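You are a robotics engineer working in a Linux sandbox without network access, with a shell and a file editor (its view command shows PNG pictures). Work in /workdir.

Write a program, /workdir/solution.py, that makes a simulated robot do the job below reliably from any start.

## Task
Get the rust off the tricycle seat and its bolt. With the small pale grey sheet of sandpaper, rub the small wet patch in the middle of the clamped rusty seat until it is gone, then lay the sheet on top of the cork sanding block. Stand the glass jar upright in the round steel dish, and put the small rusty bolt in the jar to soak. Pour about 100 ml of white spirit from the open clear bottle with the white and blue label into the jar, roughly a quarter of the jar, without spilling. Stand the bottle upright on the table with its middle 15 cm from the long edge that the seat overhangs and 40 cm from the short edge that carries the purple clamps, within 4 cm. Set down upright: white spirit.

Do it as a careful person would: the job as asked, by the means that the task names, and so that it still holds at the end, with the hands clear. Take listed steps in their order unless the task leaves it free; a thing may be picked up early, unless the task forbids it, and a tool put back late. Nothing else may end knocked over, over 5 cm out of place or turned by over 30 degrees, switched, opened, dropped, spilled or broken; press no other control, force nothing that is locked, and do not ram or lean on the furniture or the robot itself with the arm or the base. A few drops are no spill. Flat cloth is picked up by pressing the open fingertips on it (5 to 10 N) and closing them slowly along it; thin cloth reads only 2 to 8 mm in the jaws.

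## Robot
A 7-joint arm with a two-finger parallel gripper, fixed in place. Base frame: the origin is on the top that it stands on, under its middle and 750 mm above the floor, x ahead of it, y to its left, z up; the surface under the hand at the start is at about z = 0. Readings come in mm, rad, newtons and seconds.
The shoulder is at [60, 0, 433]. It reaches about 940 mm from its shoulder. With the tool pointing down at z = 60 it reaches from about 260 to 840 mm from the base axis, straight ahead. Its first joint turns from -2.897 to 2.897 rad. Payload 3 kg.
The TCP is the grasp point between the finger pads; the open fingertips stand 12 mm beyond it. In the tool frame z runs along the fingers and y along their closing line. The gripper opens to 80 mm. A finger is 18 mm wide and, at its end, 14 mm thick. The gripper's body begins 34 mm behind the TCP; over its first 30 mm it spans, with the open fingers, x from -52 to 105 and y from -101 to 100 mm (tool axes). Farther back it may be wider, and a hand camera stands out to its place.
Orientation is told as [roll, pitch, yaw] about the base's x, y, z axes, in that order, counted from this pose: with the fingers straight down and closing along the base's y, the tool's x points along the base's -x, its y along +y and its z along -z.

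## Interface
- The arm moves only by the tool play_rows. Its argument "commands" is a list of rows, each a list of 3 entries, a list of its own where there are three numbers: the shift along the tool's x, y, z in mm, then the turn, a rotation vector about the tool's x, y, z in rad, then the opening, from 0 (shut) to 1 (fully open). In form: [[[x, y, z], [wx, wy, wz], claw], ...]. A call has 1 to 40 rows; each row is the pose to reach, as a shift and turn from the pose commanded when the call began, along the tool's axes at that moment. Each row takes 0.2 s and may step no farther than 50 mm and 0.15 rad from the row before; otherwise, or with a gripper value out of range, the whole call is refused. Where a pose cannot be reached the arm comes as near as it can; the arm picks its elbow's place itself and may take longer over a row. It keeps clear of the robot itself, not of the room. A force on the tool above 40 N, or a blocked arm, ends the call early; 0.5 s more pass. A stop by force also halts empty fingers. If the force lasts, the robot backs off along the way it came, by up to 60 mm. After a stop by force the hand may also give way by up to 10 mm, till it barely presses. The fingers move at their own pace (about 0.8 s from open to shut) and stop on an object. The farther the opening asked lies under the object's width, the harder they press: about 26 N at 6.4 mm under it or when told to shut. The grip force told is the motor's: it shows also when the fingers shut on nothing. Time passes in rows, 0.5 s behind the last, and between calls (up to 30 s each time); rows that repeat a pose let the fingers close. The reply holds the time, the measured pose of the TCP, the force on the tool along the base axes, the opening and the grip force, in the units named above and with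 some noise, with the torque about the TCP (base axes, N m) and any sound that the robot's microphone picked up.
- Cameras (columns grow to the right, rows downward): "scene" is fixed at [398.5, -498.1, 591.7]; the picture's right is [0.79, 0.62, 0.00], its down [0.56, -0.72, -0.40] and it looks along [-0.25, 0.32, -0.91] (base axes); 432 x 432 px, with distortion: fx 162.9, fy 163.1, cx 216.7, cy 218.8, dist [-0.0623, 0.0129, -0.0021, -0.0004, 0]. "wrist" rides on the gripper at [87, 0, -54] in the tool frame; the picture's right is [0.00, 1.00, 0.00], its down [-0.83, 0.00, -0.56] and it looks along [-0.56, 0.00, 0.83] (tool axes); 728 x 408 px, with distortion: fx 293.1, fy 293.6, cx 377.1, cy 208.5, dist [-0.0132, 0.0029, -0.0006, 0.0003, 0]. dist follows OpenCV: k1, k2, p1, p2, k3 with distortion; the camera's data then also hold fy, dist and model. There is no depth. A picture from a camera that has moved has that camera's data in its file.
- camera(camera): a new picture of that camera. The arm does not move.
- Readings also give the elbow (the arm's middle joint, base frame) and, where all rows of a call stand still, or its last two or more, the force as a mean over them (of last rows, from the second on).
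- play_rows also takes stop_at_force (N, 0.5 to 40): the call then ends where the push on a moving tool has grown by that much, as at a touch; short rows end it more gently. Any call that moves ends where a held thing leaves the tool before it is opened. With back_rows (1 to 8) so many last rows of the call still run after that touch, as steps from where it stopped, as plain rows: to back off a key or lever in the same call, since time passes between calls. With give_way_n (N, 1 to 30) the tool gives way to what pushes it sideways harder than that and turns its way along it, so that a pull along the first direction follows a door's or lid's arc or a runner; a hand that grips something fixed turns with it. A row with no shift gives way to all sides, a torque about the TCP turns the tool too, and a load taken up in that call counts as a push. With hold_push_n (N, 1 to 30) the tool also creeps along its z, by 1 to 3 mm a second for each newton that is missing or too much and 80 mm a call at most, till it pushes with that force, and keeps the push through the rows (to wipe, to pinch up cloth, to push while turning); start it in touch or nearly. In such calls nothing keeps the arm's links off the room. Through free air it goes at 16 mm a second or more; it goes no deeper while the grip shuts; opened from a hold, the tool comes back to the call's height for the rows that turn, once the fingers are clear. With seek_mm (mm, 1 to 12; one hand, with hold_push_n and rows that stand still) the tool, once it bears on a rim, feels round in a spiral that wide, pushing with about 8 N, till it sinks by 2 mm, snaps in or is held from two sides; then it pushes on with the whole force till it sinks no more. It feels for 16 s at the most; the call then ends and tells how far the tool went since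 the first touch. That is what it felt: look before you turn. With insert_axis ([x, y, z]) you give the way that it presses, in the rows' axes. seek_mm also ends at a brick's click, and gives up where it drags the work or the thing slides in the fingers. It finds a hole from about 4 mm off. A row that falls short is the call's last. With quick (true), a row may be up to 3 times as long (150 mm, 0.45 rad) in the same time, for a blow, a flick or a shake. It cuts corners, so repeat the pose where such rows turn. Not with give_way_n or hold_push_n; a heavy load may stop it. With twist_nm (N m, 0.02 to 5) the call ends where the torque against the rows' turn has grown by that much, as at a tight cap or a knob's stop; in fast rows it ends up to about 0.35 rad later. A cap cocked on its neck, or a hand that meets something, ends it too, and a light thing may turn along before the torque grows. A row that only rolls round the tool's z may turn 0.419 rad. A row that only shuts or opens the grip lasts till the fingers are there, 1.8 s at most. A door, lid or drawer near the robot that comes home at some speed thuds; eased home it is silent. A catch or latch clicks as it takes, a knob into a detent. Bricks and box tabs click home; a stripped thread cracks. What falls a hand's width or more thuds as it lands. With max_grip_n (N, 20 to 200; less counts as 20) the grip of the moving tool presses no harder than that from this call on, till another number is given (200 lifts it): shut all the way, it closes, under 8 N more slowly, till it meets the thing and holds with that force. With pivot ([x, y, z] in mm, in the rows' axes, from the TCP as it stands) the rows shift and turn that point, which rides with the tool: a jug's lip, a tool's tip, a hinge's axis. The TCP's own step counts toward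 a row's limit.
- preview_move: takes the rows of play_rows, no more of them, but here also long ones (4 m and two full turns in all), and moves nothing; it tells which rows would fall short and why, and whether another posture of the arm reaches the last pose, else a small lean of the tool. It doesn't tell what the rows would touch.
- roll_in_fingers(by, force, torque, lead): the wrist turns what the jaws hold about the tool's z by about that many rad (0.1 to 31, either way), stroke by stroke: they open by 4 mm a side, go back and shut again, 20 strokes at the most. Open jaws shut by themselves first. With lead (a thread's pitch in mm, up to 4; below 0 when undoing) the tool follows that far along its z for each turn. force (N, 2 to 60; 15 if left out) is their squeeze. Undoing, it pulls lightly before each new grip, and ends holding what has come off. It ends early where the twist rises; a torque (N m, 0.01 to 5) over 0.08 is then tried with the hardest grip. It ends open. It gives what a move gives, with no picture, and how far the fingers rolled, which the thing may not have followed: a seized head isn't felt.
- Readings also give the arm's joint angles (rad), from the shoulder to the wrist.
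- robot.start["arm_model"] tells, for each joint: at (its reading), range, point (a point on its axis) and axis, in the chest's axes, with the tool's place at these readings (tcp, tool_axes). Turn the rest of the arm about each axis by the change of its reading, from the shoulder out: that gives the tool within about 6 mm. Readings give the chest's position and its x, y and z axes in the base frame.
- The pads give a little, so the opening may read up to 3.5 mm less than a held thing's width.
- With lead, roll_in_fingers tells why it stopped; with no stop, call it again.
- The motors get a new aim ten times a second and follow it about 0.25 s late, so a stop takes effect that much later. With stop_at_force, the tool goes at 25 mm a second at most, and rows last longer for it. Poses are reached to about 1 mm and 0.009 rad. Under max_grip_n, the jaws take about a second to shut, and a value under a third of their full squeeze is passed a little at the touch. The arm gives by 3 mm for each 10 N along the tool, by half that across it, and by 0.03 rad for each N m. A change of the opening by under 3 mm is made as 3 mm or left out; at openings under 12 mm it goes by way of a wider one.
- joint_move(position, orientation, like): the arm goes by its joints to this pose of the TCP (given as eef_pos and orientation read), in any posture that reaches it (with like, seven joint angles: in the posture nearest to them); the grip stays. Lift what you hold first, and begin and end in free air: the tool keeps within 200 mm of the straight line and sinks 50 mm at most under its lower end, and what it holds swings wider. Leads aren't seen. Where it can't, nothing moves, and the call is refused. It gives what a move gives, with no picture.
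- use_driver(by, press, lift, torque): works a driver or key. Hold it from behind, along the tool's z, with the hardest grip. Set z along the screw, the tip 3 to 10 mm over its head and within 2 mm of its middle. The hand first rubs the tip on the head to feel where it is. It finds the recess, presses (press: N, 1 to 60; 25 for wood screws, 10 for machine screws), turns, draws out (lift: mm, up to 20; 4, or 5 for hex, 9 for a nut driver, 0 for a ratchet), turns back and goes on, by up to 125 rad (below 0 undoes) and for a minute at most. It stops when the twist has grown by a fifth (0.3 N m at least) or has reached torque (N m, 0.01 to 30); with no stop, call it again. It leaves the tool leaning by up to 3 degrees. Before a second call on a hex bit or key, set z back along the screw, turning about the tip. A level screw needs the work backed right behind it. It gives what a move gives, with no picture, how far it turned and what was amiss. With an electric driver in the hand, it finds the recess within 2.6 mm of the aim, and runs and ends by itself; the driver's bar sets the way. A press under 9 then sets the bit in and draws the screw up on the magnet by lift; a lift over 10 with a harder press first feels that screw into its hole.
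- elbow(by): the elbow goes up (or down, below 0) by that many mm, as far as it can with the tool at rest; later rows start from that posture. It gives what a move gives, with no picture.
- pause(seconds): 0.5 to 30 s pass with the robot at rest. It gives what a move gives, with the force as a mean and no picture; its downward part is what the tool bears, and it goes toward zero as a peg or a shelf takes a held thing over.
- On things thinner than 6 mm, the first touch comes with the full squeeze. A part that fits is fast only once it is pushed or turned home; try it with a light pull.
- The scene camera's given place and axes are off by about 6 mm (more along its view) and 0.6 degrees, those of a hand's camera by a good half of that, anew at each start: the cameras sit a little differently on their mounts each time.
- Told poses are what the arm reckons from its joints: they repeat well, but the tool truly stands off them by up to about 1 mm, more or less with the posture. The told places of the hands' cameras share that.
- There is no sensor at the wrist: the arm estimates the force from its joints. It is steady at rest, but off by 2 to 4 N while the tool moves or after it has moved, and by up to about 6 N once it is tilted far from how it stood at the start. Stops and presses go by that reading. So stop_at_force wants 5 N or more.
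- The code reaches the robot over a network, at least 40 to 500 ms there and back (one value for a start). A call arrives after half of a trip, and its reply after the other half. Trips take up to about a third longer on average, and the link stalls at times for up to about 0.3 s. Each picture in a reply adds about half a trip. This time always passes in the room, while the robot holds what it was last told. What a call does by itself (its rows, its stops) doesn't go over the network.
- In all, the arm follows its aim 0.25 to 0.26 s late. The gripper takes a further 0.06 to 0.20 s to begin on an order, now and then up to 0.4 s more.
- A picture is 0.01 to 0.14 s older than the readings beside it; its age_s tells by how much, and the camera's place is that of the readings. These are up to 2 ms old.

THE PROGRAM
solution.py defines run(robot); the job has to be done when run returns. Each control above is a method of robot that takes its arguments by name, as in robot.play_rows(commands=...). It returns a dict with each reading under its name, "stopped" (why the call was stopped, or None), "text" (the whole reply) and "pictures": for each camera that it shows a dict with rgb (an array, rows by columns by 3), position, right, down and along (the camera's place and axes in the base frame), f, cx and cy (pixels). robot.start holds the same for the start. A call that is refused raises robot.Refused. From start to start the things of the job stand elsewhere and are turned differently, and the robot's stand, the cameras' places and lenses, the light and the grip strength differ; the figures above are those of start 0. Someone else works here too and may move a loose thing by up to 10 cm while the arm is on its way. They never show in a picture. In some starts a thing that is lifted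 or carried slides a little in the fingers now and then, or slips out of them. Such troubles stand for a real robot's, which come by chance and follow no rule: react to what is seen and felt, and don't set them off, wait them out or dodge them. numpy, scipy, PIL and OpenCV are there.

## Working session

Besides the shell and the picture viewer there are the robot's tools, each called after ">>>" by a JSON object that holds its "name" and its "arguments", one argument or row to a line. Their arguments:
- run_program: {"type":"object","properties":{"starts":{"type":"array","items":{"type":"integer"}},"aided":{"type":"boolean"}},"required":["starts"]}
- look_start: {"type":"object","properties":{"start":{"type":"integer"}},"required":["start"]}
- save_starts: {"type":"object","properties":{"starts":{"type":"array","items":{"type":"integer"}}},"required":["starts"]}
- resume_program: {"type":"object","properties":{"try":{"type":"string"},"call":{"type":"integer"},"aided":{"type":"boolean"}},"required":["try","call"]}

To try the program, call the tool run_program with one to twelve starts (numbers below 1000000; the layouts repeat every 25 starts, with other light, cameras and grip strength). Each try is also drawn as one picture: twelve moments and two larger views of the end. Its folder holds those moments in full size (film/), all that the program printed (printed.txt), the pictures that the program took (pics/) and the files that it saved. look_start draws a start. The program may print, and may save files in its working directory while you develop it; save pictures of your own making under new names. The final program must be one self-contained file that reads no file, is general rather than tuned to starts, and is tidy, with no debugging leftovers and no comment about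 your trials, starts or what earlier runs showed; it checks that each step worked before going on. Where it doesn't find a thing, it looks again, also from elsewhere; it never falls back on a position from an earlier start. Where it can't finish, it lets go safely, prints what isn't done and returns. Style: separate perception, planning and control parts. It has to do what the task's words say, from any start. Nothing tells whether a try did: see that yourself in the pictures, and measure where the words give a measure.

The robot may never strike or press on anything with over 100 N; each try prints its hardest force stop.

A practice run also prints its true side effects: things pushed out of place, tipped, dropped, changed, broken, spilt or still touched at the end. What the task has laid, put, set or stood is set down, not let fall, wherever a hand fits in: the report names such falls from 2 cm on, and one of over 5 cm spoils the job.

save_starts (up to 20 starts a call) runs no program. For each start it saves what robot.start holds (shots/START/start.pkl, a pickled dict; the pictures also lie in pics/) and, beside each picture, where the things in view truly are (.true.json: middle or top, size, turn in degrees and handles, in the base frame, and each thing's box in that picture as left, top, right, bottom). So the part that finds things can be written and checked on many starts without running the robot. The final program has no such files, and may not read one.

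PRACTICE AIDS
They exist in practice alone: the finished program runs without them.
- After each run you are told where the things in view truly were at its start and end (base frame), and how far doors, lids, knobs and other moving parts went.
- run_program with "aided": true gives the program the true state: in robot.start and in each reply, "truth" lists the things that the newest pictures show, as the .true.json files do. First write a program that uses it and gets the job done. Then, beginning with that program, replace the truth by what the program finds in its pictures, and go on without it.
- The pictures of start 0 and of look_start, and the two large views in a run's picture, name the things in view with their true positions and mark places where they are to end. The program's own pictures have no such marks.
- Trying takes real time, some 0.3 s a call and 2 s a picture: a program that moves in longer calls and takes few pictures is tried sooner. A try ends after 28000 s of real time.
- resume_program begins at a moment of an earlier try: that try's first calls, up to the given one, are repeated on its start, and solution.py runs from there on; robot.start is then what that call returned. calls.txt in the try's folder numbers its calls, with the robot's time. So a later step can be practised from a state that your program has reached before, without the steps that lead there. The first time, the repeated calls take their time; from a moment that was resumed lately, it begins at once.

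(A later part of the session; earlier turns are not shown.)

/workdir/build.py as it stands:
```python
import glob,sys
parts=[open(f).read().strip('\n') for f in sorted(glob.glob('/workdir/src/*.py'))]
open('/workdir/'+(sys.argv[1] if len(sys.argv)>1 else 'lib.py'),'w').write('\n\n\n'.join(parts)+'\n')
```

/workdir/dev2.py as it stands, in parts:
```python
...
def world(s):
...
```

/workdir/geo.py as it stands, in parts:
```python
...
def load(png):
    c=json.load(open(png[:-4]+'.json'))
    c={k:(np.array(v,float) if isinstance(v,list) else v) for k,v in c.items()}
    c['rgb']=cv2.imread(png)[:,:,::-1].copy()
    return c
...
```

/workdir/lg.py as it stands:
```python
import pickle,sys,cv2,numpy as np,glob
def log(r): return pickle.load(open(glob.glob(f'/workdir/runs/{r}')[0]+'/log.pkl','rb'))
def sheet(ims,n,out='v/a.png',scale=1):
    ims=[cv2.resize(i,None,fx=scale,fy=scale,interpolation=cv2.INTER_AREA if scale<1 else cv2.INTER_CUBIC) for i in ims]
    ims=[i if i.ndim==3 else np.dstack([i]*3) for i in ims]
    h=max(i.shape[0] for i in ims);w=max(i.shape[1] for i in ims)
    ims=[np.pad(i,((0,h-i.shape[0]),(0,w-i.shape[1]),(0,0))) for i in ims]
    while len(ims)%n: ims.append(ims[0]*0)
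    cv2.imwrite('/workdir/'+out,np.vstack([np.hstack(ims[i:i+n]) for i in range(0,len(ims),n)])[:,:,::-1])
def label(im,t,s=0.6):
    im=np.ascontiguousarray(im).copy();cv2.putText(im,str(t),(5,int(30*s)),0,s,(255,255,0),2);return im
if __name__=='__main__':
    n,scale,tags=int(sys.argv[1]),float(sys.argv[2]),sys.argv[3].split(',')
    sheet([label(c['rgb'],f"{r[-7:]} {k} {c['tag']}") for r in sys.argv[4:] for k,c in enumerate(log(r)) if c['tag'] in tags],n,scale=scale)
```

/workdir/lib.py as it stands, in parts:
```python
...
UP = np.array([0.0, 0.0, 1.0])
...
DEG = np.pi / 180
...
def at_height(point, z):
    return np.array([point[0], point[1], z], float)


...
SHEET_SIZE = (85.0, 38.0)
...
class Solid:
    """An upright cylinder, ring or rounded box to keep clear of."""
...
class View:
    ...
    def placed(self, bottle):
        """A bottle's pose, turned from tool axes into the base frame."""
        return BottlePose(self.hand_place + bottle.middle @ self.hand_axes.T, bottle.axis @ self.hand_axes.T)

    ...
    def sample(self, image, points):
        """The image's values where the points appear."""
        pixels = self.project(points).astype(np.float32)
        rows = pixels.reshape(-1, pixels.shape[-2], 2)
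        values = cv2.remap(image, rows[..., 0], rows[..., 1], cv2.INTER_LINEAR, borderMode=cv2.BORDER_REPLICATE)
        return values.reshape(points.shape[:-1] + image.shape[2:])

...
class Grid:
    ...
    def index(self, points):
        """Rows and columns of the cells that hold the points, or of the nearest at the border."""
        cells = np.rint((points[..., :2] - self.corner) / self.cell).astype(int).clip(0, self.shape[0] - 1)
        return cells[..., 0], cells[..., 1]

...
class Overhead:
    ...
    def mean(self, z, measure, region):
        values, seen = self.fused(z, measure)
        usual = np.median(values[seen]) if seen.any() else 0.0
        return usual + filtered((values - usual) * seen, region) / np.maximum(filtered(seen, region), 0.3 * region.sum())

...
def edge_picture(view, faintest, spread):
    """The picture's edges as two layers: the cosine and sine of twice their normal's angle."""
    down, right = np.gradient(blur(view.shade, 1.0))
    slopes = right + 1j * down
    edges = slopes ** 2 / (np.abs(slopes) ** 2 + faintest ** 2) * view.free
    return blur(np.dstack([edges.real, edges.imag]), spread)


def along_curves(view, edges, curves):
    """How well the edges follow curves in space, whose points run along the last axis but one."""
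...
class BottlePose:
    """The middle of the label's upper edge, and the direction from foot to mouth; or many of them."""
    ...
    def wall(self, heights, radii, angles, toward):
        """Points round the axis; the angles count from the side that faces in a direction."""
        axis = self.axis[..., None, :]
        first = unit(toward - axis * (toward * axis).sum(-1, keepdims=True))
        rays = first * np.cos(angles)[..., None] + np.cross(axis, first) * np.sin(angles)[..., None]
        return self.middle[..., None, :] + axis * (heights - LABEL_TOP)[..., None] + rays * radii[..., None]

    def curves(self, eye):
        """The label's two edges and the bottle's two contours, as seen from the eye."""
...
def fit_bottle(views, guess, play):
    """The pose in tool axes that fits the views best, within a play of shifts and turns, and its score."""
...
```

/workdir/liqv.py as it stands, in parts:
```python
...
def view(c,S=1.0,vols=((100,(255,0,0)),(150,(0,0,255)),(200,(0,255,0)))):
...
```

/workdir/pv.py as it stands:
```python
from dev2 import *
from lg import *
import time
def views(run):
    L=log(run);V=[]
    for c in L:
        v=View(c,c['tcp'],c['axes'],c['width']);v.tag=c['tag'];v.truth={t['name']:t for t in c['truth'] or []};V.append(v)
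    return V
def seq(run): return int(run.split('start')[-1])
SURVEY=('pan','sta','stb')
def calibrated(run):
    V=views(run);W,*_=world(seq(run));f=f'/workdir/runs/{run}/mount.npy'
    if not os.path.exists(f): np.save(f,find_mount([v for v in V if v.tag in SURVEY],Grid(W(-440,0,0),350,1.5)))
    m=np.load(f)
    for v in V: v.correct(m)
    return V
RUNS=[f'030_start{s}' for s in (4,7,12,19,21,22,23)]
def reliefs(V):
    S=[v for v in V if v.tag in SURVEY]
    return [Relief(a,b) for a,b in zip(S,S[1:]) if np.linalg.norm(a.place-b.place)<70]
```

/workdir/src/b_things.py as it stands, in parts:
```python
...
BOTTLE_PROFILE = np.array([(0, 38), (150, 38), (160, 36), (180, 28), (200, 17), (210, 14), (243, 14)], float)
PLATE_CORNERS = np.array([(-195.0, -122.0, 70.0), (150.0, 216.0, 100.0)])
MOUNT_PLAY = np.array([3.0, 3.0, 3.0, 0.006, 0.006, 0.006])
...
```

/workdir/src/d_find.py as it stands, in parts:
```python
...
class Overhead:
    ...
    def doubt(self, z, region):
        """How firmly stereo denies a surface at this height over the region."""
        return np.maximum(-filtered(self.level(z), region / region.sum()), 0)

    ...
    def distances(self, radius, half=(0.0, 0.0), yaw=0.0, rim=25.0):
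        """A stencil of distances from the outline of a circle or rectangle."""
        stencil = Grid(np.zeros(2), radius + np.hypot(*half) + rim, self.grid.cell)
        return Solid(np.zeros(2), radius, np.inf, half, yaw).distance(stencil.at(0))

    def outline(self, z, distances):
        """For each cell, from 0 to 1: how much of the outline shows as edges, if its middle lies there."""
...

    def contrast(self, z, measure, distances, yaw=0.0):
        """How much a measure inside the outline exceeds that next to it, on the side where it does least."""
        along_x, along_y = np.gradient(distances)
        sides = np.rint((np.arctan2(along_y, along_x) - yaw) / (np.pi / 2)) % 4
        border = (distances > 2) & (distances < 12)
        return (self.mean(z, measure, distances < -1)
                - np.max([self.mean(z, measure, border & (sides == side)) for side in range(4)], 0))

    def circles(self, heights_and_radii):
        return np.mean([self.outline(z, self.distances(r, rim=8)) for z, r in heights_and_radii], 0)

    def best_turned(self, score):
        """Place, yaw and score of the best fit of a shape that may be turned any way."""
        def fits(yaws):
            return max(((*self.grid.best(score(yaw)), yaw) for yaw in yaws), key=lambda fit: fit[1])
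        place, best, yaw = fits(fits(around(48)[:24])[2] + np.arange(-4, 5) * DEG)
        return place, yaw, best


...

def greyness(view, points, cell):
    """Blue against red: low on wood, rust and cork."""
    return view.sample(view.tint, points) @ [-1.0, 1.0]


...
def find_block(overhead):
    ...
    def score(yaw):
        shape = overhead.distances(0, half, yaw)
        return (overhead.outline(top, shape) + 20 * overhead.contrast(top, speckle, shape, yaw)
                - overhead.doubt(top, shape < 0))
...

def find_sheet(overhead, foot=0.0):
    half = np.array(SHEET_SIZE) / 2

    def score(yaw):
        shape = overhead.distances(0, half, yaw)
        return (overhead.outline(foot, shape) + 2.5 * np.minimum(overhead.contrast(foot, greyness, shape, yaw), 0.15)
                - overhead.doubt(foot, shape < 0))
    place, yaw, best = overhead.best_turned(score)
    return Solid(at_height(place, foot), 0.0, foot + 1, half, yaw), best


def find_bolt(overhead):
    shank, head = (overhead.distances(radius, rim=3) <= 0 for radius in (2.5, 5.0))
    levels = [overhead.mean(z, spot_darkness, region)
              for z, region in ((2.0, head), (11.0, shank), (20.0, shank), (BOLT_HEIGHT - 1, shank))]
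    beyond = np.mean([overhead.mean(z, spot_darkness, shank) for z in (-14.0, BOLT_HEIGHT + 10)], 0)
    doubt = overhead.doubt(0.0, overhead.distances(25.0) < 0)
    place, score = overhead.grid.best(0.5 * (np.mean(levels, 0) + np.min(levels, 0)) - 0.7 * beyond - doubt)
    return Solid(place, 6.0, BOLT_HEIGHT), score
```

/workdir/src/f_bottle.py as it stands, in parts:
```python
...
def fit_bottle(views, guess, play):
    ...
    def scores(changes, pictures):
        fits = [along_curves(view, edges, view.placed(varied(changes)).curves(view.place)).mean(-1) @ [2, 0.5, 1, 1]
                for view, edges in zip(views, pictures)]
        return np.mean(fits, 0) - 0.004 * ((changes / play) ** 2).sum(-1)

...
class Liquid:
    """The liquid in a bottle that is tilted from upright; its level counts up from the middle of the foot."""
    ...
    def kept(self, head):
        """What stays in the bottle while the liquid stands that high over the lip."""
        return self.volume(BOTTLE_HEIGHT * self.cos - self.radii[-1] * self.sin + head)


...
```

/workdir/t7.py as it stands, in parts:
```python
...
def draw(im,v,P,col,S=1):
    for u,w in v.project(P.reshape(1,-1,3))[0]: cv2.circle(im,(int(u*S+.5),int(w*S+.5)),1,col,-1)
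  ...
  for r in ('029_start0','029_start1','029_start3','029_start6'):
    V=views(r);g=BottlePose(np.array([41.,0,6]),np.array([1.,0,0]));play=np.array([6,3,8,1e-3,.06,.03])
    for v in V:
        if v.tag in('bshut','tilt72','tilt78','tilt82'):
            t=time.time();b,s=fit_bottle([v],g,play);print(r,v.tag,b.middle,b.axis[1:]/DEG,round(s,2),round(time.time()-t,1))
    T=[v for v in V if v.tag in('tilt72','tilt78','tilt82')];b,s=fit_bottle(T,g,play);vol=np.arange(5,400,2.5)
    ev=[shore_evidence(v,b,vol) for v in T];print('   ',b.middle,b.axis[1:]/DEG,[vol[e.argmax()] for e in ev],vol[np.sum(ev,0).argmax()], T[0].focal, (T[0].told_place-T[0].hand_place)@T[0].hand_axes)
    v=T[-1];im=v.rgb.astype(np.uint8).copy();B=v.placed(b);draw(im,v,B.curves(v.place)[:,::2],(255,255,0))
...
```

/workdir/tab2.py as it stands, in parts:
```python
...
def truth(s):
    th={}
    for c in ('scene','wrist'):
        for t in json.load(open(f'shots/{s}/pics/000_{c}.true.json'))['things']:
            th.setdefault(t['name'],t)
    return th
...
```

View /workdir/v/a.png

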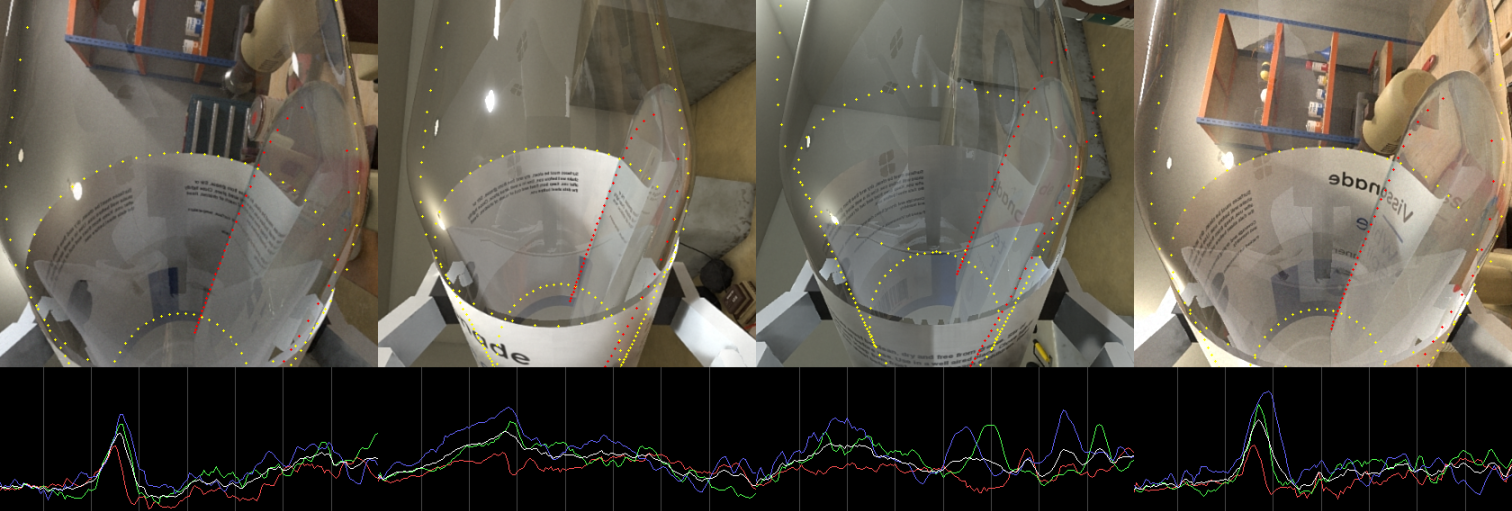

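```bash
cd /workdir && export OMP_NUM_THREADS=1 OPENBLAS_NUM_THREADS=1 && cat > t8.py <<'E'
from t7 import *
import lib
ims=[]
for r in ('029_start0','029_start1','029_start3','029_start6'):
    V=views(r)
    for v in V:
        if v.tag in('bback','bdone','bshut','tilt82'):
            t=v.truth.get('white spirit bottle');
            if t: print(r,v.tag,(np.array(t['centre'])-v.hand_place)@v.hand_axes,t['size'],{k:t[k] for k in t if k not in('name','centre','size','box')},v.free.shape)
        if v.tag=='bback' or (v.tag=='bhigh' and r[-1] in '03'):
            f=at_height(t['centre'] if v.tag=='bback' else v.truth['white spirit bottle']['centre'],141);g=BottlePose((f-v.hand_place)@v.hand_axes,UP@v.hand_axes)
            b,s=fit_bottle([v],g,np.array([2,3,3,1e-3,.005,.005]));print('   fit',v.tag,b.middle-g.middle,round(s,2))
            S=2;im=cv2.resize(v.rgb.astype(np.uint8),None,fx=S,fy=S,interpolation=cv2.INTER_CUBIC);draw(im,v,v.placed(b).curves(v.place)[:,::3],(255,255,0),S)
            ims.append(im[:,500:1000])
sheet(ims[:3],3,scale=1)
E
python t8.py
```

```text
   fit bhigh [-1.63 -0.46 -4.51] 2.27
029_start0 bback [22.81 -0.52 76.5 ] [76.0, 76.0, 243.0] {'yaw': 123.0, 'tilt': 0, 'foot_top_z': [0.0, 243.0]} (408, 728)
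   fit bback [-0.61 -0.44 -6.07] 2.36
029_start0 bshut [22.    0.09  5.78] [76.0, 76.0, 243.0] {'yaw': 122.0, 'tilt': 0, 'foot_top_z': [0.0, 243.0]} (408, 728)
029_start0 tilt82 [21.71 -0.02  4.76] [76.0, 76.0, 243.0] {'yaw': 171.0, 'tilt': 82, 'foot_top_z': [239.0, 367.0]} (408, 728)
029_start0 bdone [21.58 -0.62 75.13] [76.0, 76.0, 243.0] {'yaw': 122.0, 'tilt': 0, 'foot_top_z': [0.0, 243.0]} (408, 728)
029_start1 bback [21.24  0.12 76.49] [76.0, 76.0, 243.0] {'yaw': 165.0, 'tilt': 0, 'foot_top_z': [0.0, 243.0]} (408, 728)
   fit bback [-2.72 -3.1   3.52] 3.01
029_start1 bshut [22.11 -0.38  6.07] [76.0, 76.0, 243.0] {'yaw': 165.0, 'tilt': 0, 'foot_top_z': [0.0, 243.0]} (408, 728)
029_start1 tilt82 [21.62 -0.33  6.17] [76.0, 76.0, 243.0] {'yaw': 118.0, 'tilt': 82, 'foot_top_z': [234.0, 371.0]} (408, 728)
029_start1 bdone [20.   -2.81 72.91] [76.0, 76.0, 243.0] {'yaw': 173.0, 'tilt': 0, 'foot_top_z': [0.0, 243.0]} (408, 728)
   fit bhigh [-1.2  -2.29  2.04] 3.02
029_start3 bback [21.79 -0.3  76.84] [76.0, 76.0, 243.0] {'yaw': 12.0, 'tilt': 0, 'foot_top_z': [0.0, 243.0]} (408, 728)
   fit bback [-1.94 -1.91  2.23] 2.74
029_start3 bshut [22.62  0.13  5.89] [76.0, 76.0, 243.0] {'yaw': 12.0, 'tilt': 0, 'foot_top_z': [0.0, 243.0]} (408, 728)
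029_start3 tilt82 [21.77 -0.26  5.39] [76.0, 76.0, 243.0] {'yaw': -11.0, 'tilt': 82, 'foot_top_z': [236.0, 371.0]} (408, 728)
029_start3 bdone [21.82  0.37 75.49] [76.0, 76.0, 243.0] {'yaw': 13.0, 'tilt': 0, 'foot_top_z': [0.0, 243.0]} (408, 728)
029_start6 bback [21.49 -0.5  77.  ] [76.0, 76.0, 243.0] {'yaw': -27.0, 'tilt': 0, 'foot_top_z': [0.0, 243.0]} (408, 728)
   fit bback [ 1.3   2.1  -3.83] 2.24
029_start6 bshut [22.3  -0.15  5.59] [76.0, 76.0, 243.0] {'yaw': -27.0, 'tilt': 0, 'foot_top_z': [0.0, 243.0]} (408, 728)
029_start6 tilt82 [21.46 -0.35  6.24] [76.0, 76.0, 243.0] {'yaw': -75.0, 'tilt': 82, 'foot_top_z': [235.0, 370.0]} (408, 728)
029_start6 bdone [21.89 -0.2  76.  ] [76.0, 76.0, 243.0] {'yaw': -27.0, 'tilt': 0, 'foot_top_z': [0.0, 243.0]} (408, 728)
```

View /workdir/v/a.png

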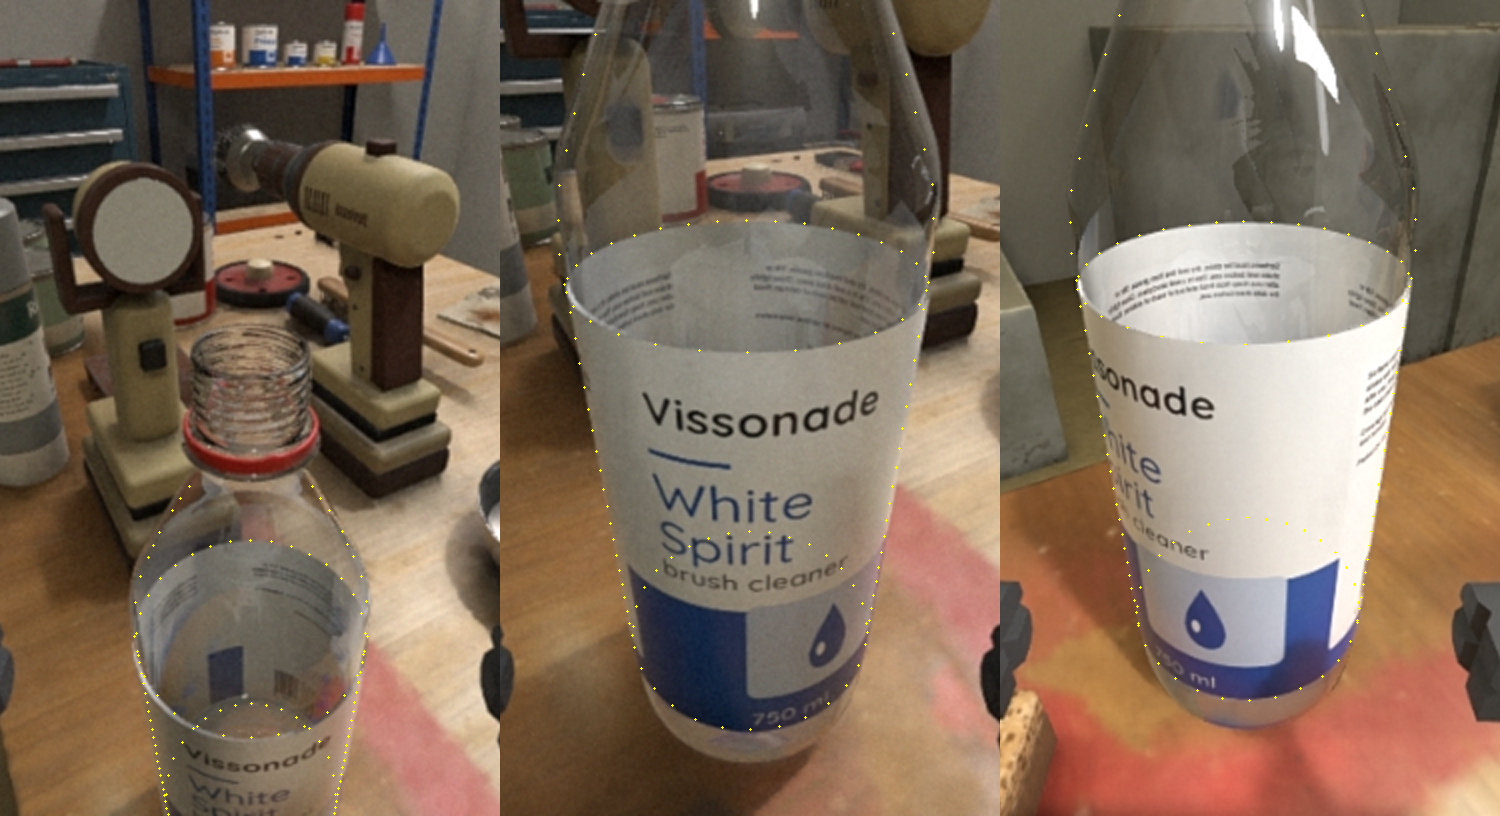

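```bash
cd /workdir && export OMP_NUM_THREADS=1 OPENBLAS_NUM_THREADS=1 && python - <<'E'
import pickle,numpy as np
print({(p['f'],p['cx'],p['cy'],p['dist'][0]) for p in (pickle.load(open(f'shots/{s}/start.pkl','rb'))['pictures']['wrist'] for s in range(30))})
from pv import *
for r in RUNS: print(r,np.load(f'runs/{r}/mount.npy')*[1,1,1,57.3,57.3,57.3])
E
cat > t8.py <<'E'
from t7 import *
import lib
items=[]
for r in ('029_start0','029_start1','029_start3','029_start6'):
    for v in views(r):
        if v.tag in('bback','bdone','bhigh') and 'white spirit bottle' in v.truth:
            f=at_height(v.truth['white spirit bottle']['centre'],141);g=BottlePose((f-v.hand_place)@v.hand_axes,UP@v.hand_axes)
            b,s=fit_bottle([v],g,np.array([2,3,4,1e-3,.007,.007]));items.append((v,v.placed(b),edge_picture(v,0.02,1.0)))
print(len(items))
from scipy.interpolate import PchipInterpolator as PI
zs=np.array([0,141,150,160,170,180,190,200,210,243.]);rs=np.array([38,38,38,37,34,29.5,24,19,15,14.])
def setp(rs): z=np.arange(0,244.);lib.BOTTLE_PROFILE=np.c_[z,PI(zs,rs)(z)]
def cost(x):
    r=rs.copy();r[2:8]=x;setp(r)
    return -np.mean([along_curves(v,e,b.curves(v.place)[2:,58:]).mean() for v,b,e in items])
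for k in range(3):
    o=minimize(cost,rs[2:8]+np.random.randn(6)*0.5,method='Powell');print(o.x,o.fun)
# circles near the foot and label radius
for z in (0,2,4,6,9,12,24,141):
    R=np.arange(24,41,0.5);sc=[np.mean([along_curves(v,e,b.wall(np.full(40,z*1.),np.full(40,r),np.linspace(-1.2,1.2,40),v.place-b.middle)).mean() for v,b,e in items if v.tag!='bhigh']) for r in R];print(z,R[np.argmax(sc)],round(max(sc),2))
E
python t8.py
```

```text
{(293.1, 377.1, 208.5, np.float64(-0.0132))}
030_start4 [-0.25  2.31  2.5  -0.21  0.    0.53]
030_start7 [ 2.19  2.56 -3.37  0.39 -0.18  0.09]
030_start12 [ 1.11  0.36  2.61 -0.21 -0.07 -0.26]
030_start19 [-1.09 -4.26 -4.05  0.18 -0.2   0.12]
030_start21 [ 3.27 -2.99  0.29  0.19  0.16  0.  ]
030_start22 [-2.91  0.59 -1.18 -0.15  0.29  0.07]
030_start23 [-0.18  0.72  5.57  0.04  0.17 -0.31]
12
[37.25 36.85 32.92 27.73 23.03 18.24] -0.5192925271808261
[37.26 36.91 32.94 27.73 22.96 18.33] -0.5192854852594376
[37.24 36.83 32.92 27.68 22.95 18.25] -0.5192414252120637
0 35.5 0.6
2 36.0 0.61
4 37.0 0.62
6 37.5 0.61
9 38.5 0.54
12 33.0 0.57
24 38.5 0.75
141 38.0 0.64
```

```bash
cd /workdir && export OMP_NUM_THREADS=1 OPENBLAS_NUM_THREADS=1 && python - <<'E'
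p='src/b_things.py';s=open(p).read()
a=s.index('BOTTLE_PROFILE');b=s.index('PLATE_CORNERS')
s=s[:a]+"BOTTLE_PROFILE = np.array([(0, 35), (6, 37.7), (156, 37.7), (162, 36.4), (170, 33), (200, 18.3), (210, 14.5), (243, 14)])\n"+s[b:]
open(p,'w').write(s)
p='src/f_bottle.py';s=open(p).read()
s=s.replace("0.004 * ((changes","0.02 * ((changes")
open(p,'w').write(s)
p='t7.py';s=open(p).read()
s=s.replace("play=np.array([6,3,8,1e-3,.06,.03])","""play=np.array([3,1.5,3,1e-3,.05,.02])
    v=[v for v in V if v.tag=='bback'][0];b,_=fit_bottle([v],BottlePose(g.middle+[0,0,70],g.axis),np.array([2,5,5,1e-3,.005,.005]));g.middle=b.middle-[0,0,70];print(g.middle)""").replace("'bshut','tilt72','tilt78','tilt82'):","'bshut','tilt82'):").replace(", T[0].focal, (T[0].told_place-T[0].hand_place)@T[0].hand_axes","").replace("[vol[e.argmax()] for e in ev]","np.array([vol[e.argmax()] for e in ev])")
open(p,'w').write(s)
E
python build.py; python t7.py
```

```text
[40.95 -1.06  0.79]
029_start0 bshut [39.63 -1.    2.13] [ 0.   -0.85] 1.12 0.6
029_start0 tilt82 [40.93 -1.    1.45] [0.29 0.56] 0.7 0.5
    [40.82 -1.04  1.75] [0.31 0.44] [135.  142.5 142.5] 140.0
[37.53 -2.84  9.68]
029_start1 bshut [34.18 -3.65 14.21] [-0.46 -3.6 ] 1.54 0.4
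029_start1 tilt82 [33.28 -3.17 15.39] [-0.98 -2.88] 1.04 0.4
    [33.7  -3.45 14.07] [-0.85 -3.57] [242.5 155.  152.5] 152.5
[39.15 -2.05  8.6 ]
029_start3 bshut [37.6  -1.64 10.88] [-0.41 -2.39] 1.38 0.4
029_start3 tilt82 [38.64 -2.57 10.64] [-0.47 -0.12] 0.85 0.4
    [38.52 -2.58 10.78] [-0.46 -0.18] [140.  142.5 140. ] 140.0
[41.97  1.21  2.56]
029_start6 bshut [41.24  1.26  3.08] [ 0.19 -1.16] 1.27 0.4
029_start6 tilt82 [42.99  0.44  2.79] [-0.24  0.01] 0.9 0.4
    [42.69  0.04  2.87] [-0.07 -0.05] [137.5 140.  145. ] 142.5
```

View /workdir/v/a.png

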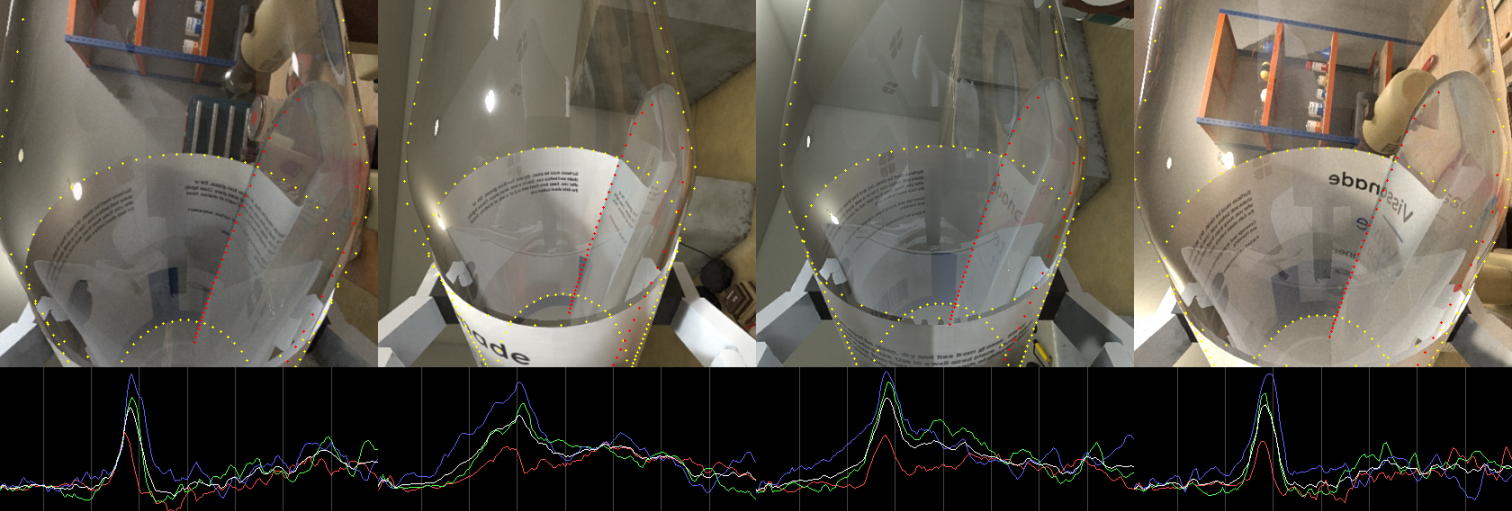

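```bash
cd /workdir && export OMP_NUM_THREADS=1 OPENBLAS_NUM_THREADS=1
python - <<'E'
p='src/d_find.py';s=open(p).read()
a=s.index("    def contrast(");b=s.index("    def circles(")
s=s[:a]+'''    def contrast(self, z, measure, distances):
        """How much a measure inside the outline exceeds that next to it."""
        return self.mean(z, measure, distances < -1) - self.mean(z, measure, (distances > 2) & (distances < 12))

'''+s[b:]
s=s.replace("speckle, shape, yaw)","speckle, shape)").replace("greyness, shape, yaw)","greyness, shape)")
open(p,'w').write(s)
E
python build.py; time python t4.py sc block,sheet,bolt; python - <<'E'
from dev2 import *
for t in range(60,112,4): L=Liquid(t*DEG);print(t,[round(L.kept(h)) for h in (0,2,4,6)],end=' ')
E
```

```text
_start4 |block  2.2  -0d 0.60/0.48(-9,-170) ;  1.6  -0d 0.92/0.62 |sheet  0.0   0d 0.85/0.71(-657,-263) ;  1.6  -1d 0.96/0.73(-325,145) |bolt  2.1 0.38/0.32(25,-147) ;  1.0 0.68/0.15
_start7 |block  3.0   1d 0.77/0.29 ;  2.4   1d 1.13/0.63 |sheet  2.5   0d 0.85/0.67(-944,-129) ;  2.7  -1d 0.94/0.65 |bolt  2.0 0.50/0.25 ;  1.6 0.66/0.12
start12 |block  1.5   0d 0.90/0.58 ;  3.6   0d 1.01/0.61 |sheet  0.0  -1d 0.84/0.76(-645,-430) ; 99.4 -12d 0.67/0.67(-527,48) |bolt  1.1 0.51/0.29 ;  4.1 0.61/0.17
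start19 |block  1.8  -0d 1.06/0.42 ;  1.3  -0d 1.30/0.64 |sheet  2.5  -1d 0.85/0.68(-298,50) ;  2.8  -1d 0.93/0.71(-260,20) |bolt521.4 0.37/0.37(-742,248) ;  3.6 0.63/0.34
start21 |block  1.1   0d 1.00/0.42 ;  1.6   0d 1.36/0.50 |sheet  0.0   0d 0.82/0.75(-783,-148) ;  0.4  -1d 0.90/0.66 |bolt411.5 0.29/0.29(-21,-154) ;  2.8 0.67/0.23
start22 |block  1.1  -0d 0.95/0.47 ;  3.2  -0d 0.98/0.57 |sheet  2.5   0d 0.84/0.65(-80,47) ;  0.4   0d 0.91/0.66 |bolt  3.6 0.42/0.25 ;  1.6 0.65/0.21
start23 |block  2.9   0d 1.10/0.48 ;  1.8   0d 1.36/0.56 |sheet  0.0  -1d 0.85/0.75(11,-164) ;  1.3  -1d 0.92/0.77(-614,47) |bolt  2.9 0.34/0.22 ;  2.2 0.56/0.12
60 [748, 752, 754, 756] 64 [738, 744, 749, 754] 68 [719, 728, 736, 743] 72 [688, 700, 712, 723] 76 [636, 653, 670, 686] 80 [540, 566, 591, 614] 84 [409, 437, 465, 493] 88 [271, 299, 327, 356] 92 [142, 167, 193, 219] 96 [45, 61, 80, 101] 100 [9, 16, 24, 34] 104 [0, 2, 5, 10] 108 [0, 0, 0, 1] 
real	0m43.354s
user	1m15.002s
sys	0m0.832s
```

```bash
cd /workdir && export OMP_NUM_THREADS=1 OPENBLAS_NUM_THREADS=1 && python - <<'E'
p='src/d_find.py';s=open(p).read()
a=s.index("    def contrast(");b=s.index("    def circles(")
s=s[:a]+'''    def contrast(self, z, measure, distances, side=True):
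        """How much a measure inside the outline exceeds that next to it."""
        return self.mean(z, measure, distances < -1) - self.mean(z, measure, (distances > 2) & (distances < 12) & side)

'''+s[b:]
a=s.index("def find_sheet(");b=s.index("def find_bolt(")
s=s[:a]+'''def find_sheet(overhead, foot=0.0):
    half = np.array(SHEET_SIZE) / 2

    def score(yaw):
        shape = overhead.distances(0, half, yaw)
        along_x, along_y = np.gradient(shape)
        sides = np.rint((np.arctan2(along_y, along_x) - yaw) / (np.pi / 2)) % 4
        grey = np.sort([overhead.contrast(foot, greyness, shape, sides == side) for side in range(4)], 0)[:2].mean(0)
        dark = np.maximum(-overhead.contrast(foot, brightness, shape) - 0.25, 0)
        return overhead.outline(foot, shape) + 2.5 * np.minimum(grey, 0.15) - dark - overhead.doubt(foot, shape < 0)
    place, yaw, best = overhead.best_turned(score)
    return Solid(at_height(place, foot), 0.0, foot + 1, half, yaw), best


'''+s[b:]
s=s.replace('''def greyness(''','''def brightness(view, points, cell):
    return view.sample(view.shade, points)


def greyness(''')
open(p,'w').write(s)
E
python build.py; time python t4.py sc sheet; python lg.py 4 0.5 sheet 030_start{4,7,12,19,21,22,23}
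```

```text
_start4 |sheet  0.0   0d 0.80/0.51 ;  1.6   0d 0.85/0.73(-325,145)
_start7 |sheet  2.5   0d 0.79/0.67(-944,-129) ;  3.6   0d 0.83/0.44
start12 |sheet  0.0   1d 0.81/0.63(-643,-430) ; 11.3   0d 0.66/0.46
start19 |sheet  2.5   0d 0.81/0.46 ;  2.8  -1d 0.91/0.70(-258,-87)
start21 |sheet  0.0   0d 0.73/0.61(-781,-147) ;  0.4   0d 0.79/0.43
start22 |sheet  2.5   0d 0.79/0.60(-3,-160) ;  0.4   0d 0.87/0.43
start23 |sheet  0.0   0d 0.79/0.68(0,-164) ;  1.3   0d 0.83/0.45
real	0m44.746s
user	1m17.079s
sys	0m0.718s
```

View /workdir/v/a.png

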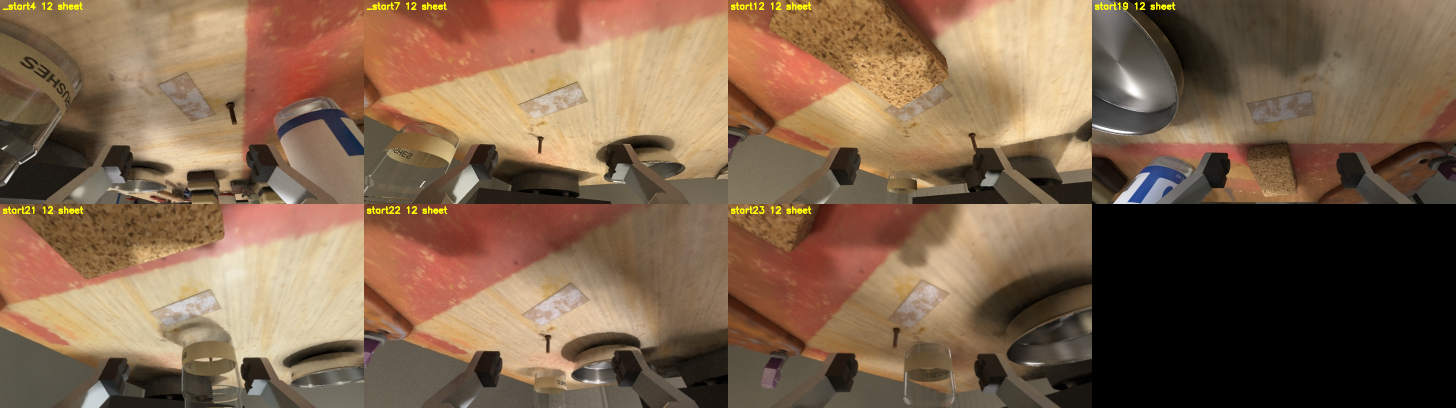

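```bash
cd /workdir && grep -l hold_push runs/*/solution.py | tail -3; f=$(grep -l hold_push runs/*/solution.py | tail -1); cat $f; echo ------; cat runs/029_start0/solution.py | tail -32; echo -----; f=$(grep -l BoltHold runs/*/solution.py | tail -1); echo $f; grep -n -A22 'JarHold' $f | head -40
```

```text
runs/015_start18/solution.py
runs/017_start18/solution.py
runs/018_start18/solution.py
import sys;sys.path.insert(0,'/workdir')
from dev import *
def run(robot):
    a=Arm(robot);W,yaw,th=bench(18);a.claw=0
    R=pointing_down(yaw+d(90))
    C=(-619,236)
    def soft(pts,z,f,pic=True):
        a.go(W(*pts[0],z+35),R);a.go(W(*pts[0],z+14),R,step=7)
        for i in range(0,len(pts),40):
            z=a.p[2];a.rows([(W(x,y,z),R,0) for x,y in pts[i:i+40]],hold_push_n=f)
        a.say()
        a.go(a.p+[0,0,30])
        if pic: a.go(W(-619,246,135),R);a.pic()
    a.go(W(-619,246,135),R);a.pic()
    soft([(-634,228)]*3+line((-634,228),(-634,268),56),16,5)
    soft([(-605,222)]*3+line((-605,222),(-605,272),76),16,5)
    soft([(-634,228)]*3+line((-634,228),(-634,188),56),16,5)
    soft([(-605,243)]*3+line((-605,243),(-605,193),76),16,5)
------
import sys;sys.path.insert(0,'/workdir')
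from dev3 import *
def run(robot):
    g=Rig(robot);a=g.a
    g.panorama();print(a.joints)
    g.stations(g.W(-440,-20,0))
    h=BottleHold();goal=g.W(-320,120,0);b=g.things['bottle'].place
    w=[h.take(b,g.others('bottle')),h.stand(goal,g.others('bottle'))]
    _,p=g.go([w]);r=p.route[-4:];g.pic('bhigh')
    a.move(r[1]);c=g.pic('bback')
    t=[x for x in c['truth'] if 'bottle' in x['name']]
    if t and apart(t[0]['centre'],b)>5: print('moved',t,b);return
    a.move(r[2],step=15);g.pic('bopen');a.grip(0);say(a,'grip');g.pic('bshut')
    up=raised(r[2],200);a.move(up,step=25)
    side=-1 if a.joints[6]>0 else 1
    for t in (0,50,65,72,78,82):
        a.move(up+[0,0,0,0,0,side*t*DEG],turn=0.1);a.pause(1.5);g.pic(f'tilt{t}')
    a.move(up);say(a,'up')
    _,p=g.go([w[1:]])
    print(a.follow([raised(p.route[-1],-5)],step=3,stop_at_force=5));say(a,'down')
    a.grip(80);a.move(shifted(a.pose,-heading(a.angles[0])*70),step=15);g.pic('bdone')
-----
runs/026_start18/solution.py
10:    holds=[JarHold(sd,l*DEG) for l in (0,-25,25,-40) for sd in (1,-1)]
11-    ways=[[h.take(things['jar'].place,others('jar')),h.stand(spot,others('jar'))] for h in holds]
12-    w,p=go(ways);a.grip(36);a.picture()
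13-    a.move(p.route[1],step=20);a.grip(0);a.pause(0.5);say(a,'jar');a.picture()
14-    a.move(p.route[2],step=10);say(a,'lifted')
15-    _,p=go([ways[w][1:]],step=25);a.picture()
16-    a.move(raised(p.route[1],10),step=15);say(a,'above');print(a.follow(raised(p.route[1],-6),step=2,stop_at_force=5));say(a,'down');print(a.joints)
17-    a.grip(30);a.move(raised(a.pose,50),step=15);a.picture()
18-    things['jar']=Solid(spot,43,102)
19-    holds=[BoltHold(l*DEG) for l in (0,-15,15,-28,28)];b=things.pop('bolt').place
20-    ways=[[h.take(b,others()),h.drop(spot,others('jar'))] for h in holds]
21-    w,p=go(ways);a.picture();a.move(raised(p.route[1],25));a.picture();a.move(p.route[1],step=10)
22-    a.rows([a.pose]*6,[24,18,12,6,0,0]);say(a,'bolt');a.move(p.route[2]);a.picture();say(a,'bolt up')
23-    _,p=go([ways[w][1:]]);a.picture();a.move(raised(p.route[1],25));print(a.follow(p.route[1],step=4,stop_at_force=5));say(a,'in')
24-    a.grip(13);say(a,'open');a.move(p.route[0]);a.picture();a.grip(80)
25-    h=BottleHold();pour,paths=h.pour(spot,others('bottle'));goal=W(-320,120,0)
26-    w=[h.take(things['bottle'].place,others('bottle')),pour,h.stand(goal,others('bottle'))]
27-    _,p=go([w]);a.picture();a.move(p.route[1]);a.picture();say(a,'back')
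28-    a.move(p.route[2]*0.6+p.route[1]*0.4,step=15);a.picture()
29-    a.move(p.route[2],step=8);say(a,'at');a.picture();a.grip(0);a.pause(1);say(a,'shut');a.picture()
30-    a.move(p.route[3],step=5);a.pause(1);say(a,'lifted');a.picture()
31-    _,p=go([w[1:]],step=20,turn=0.06);print(paths[p.index].yaw,paths[p.index].side,a.angles);say(a,'over');a.picture()
```

```bash
cd /workdir; python - <<'E'
from dev2 import *
o=[]
for s in range(25):
    W,yaw,th,fx=world(s);B=Rotation.from_rotvec(UP*yaw).as_matrix();b=lambda p:tuple(int(x) for x in ((at_height(p,0)-W(0,0,0))@B)[:2])
    st=pickle.load(open(f'shots/{s}/start.pkl','rb'));o.append(f"{s}:{b(st['eef_pos'])}{st['eef_pos'][2]:.0f}")
print(*o)
E
```

```text
0:(-194, 105)399 1:(-437, -26)363 2:(-218, 46)379 3:(-543, -9)397 4:(-562, -39)424 5:(-573, -75)331 6:(-733, -41)364 7:(-269, -22)419 8:(-242, 107)361 9:(-460, 42)359 10:(-293, 18)378 11:(-145, 154)418 12:(-740, -22)438 13:(-337, 74)374 14:(-175, 151)384 15:(-334, 47)377 16:(-644, -90)425 17:(-252, 61)410 18:(-526, -51)372 19:(-537, -32)401 20:(-238, -5)430 21:(-140, -117)433 22:(-347, 76)428 23:(-373, 39)405 24:(-412, 78)368
```

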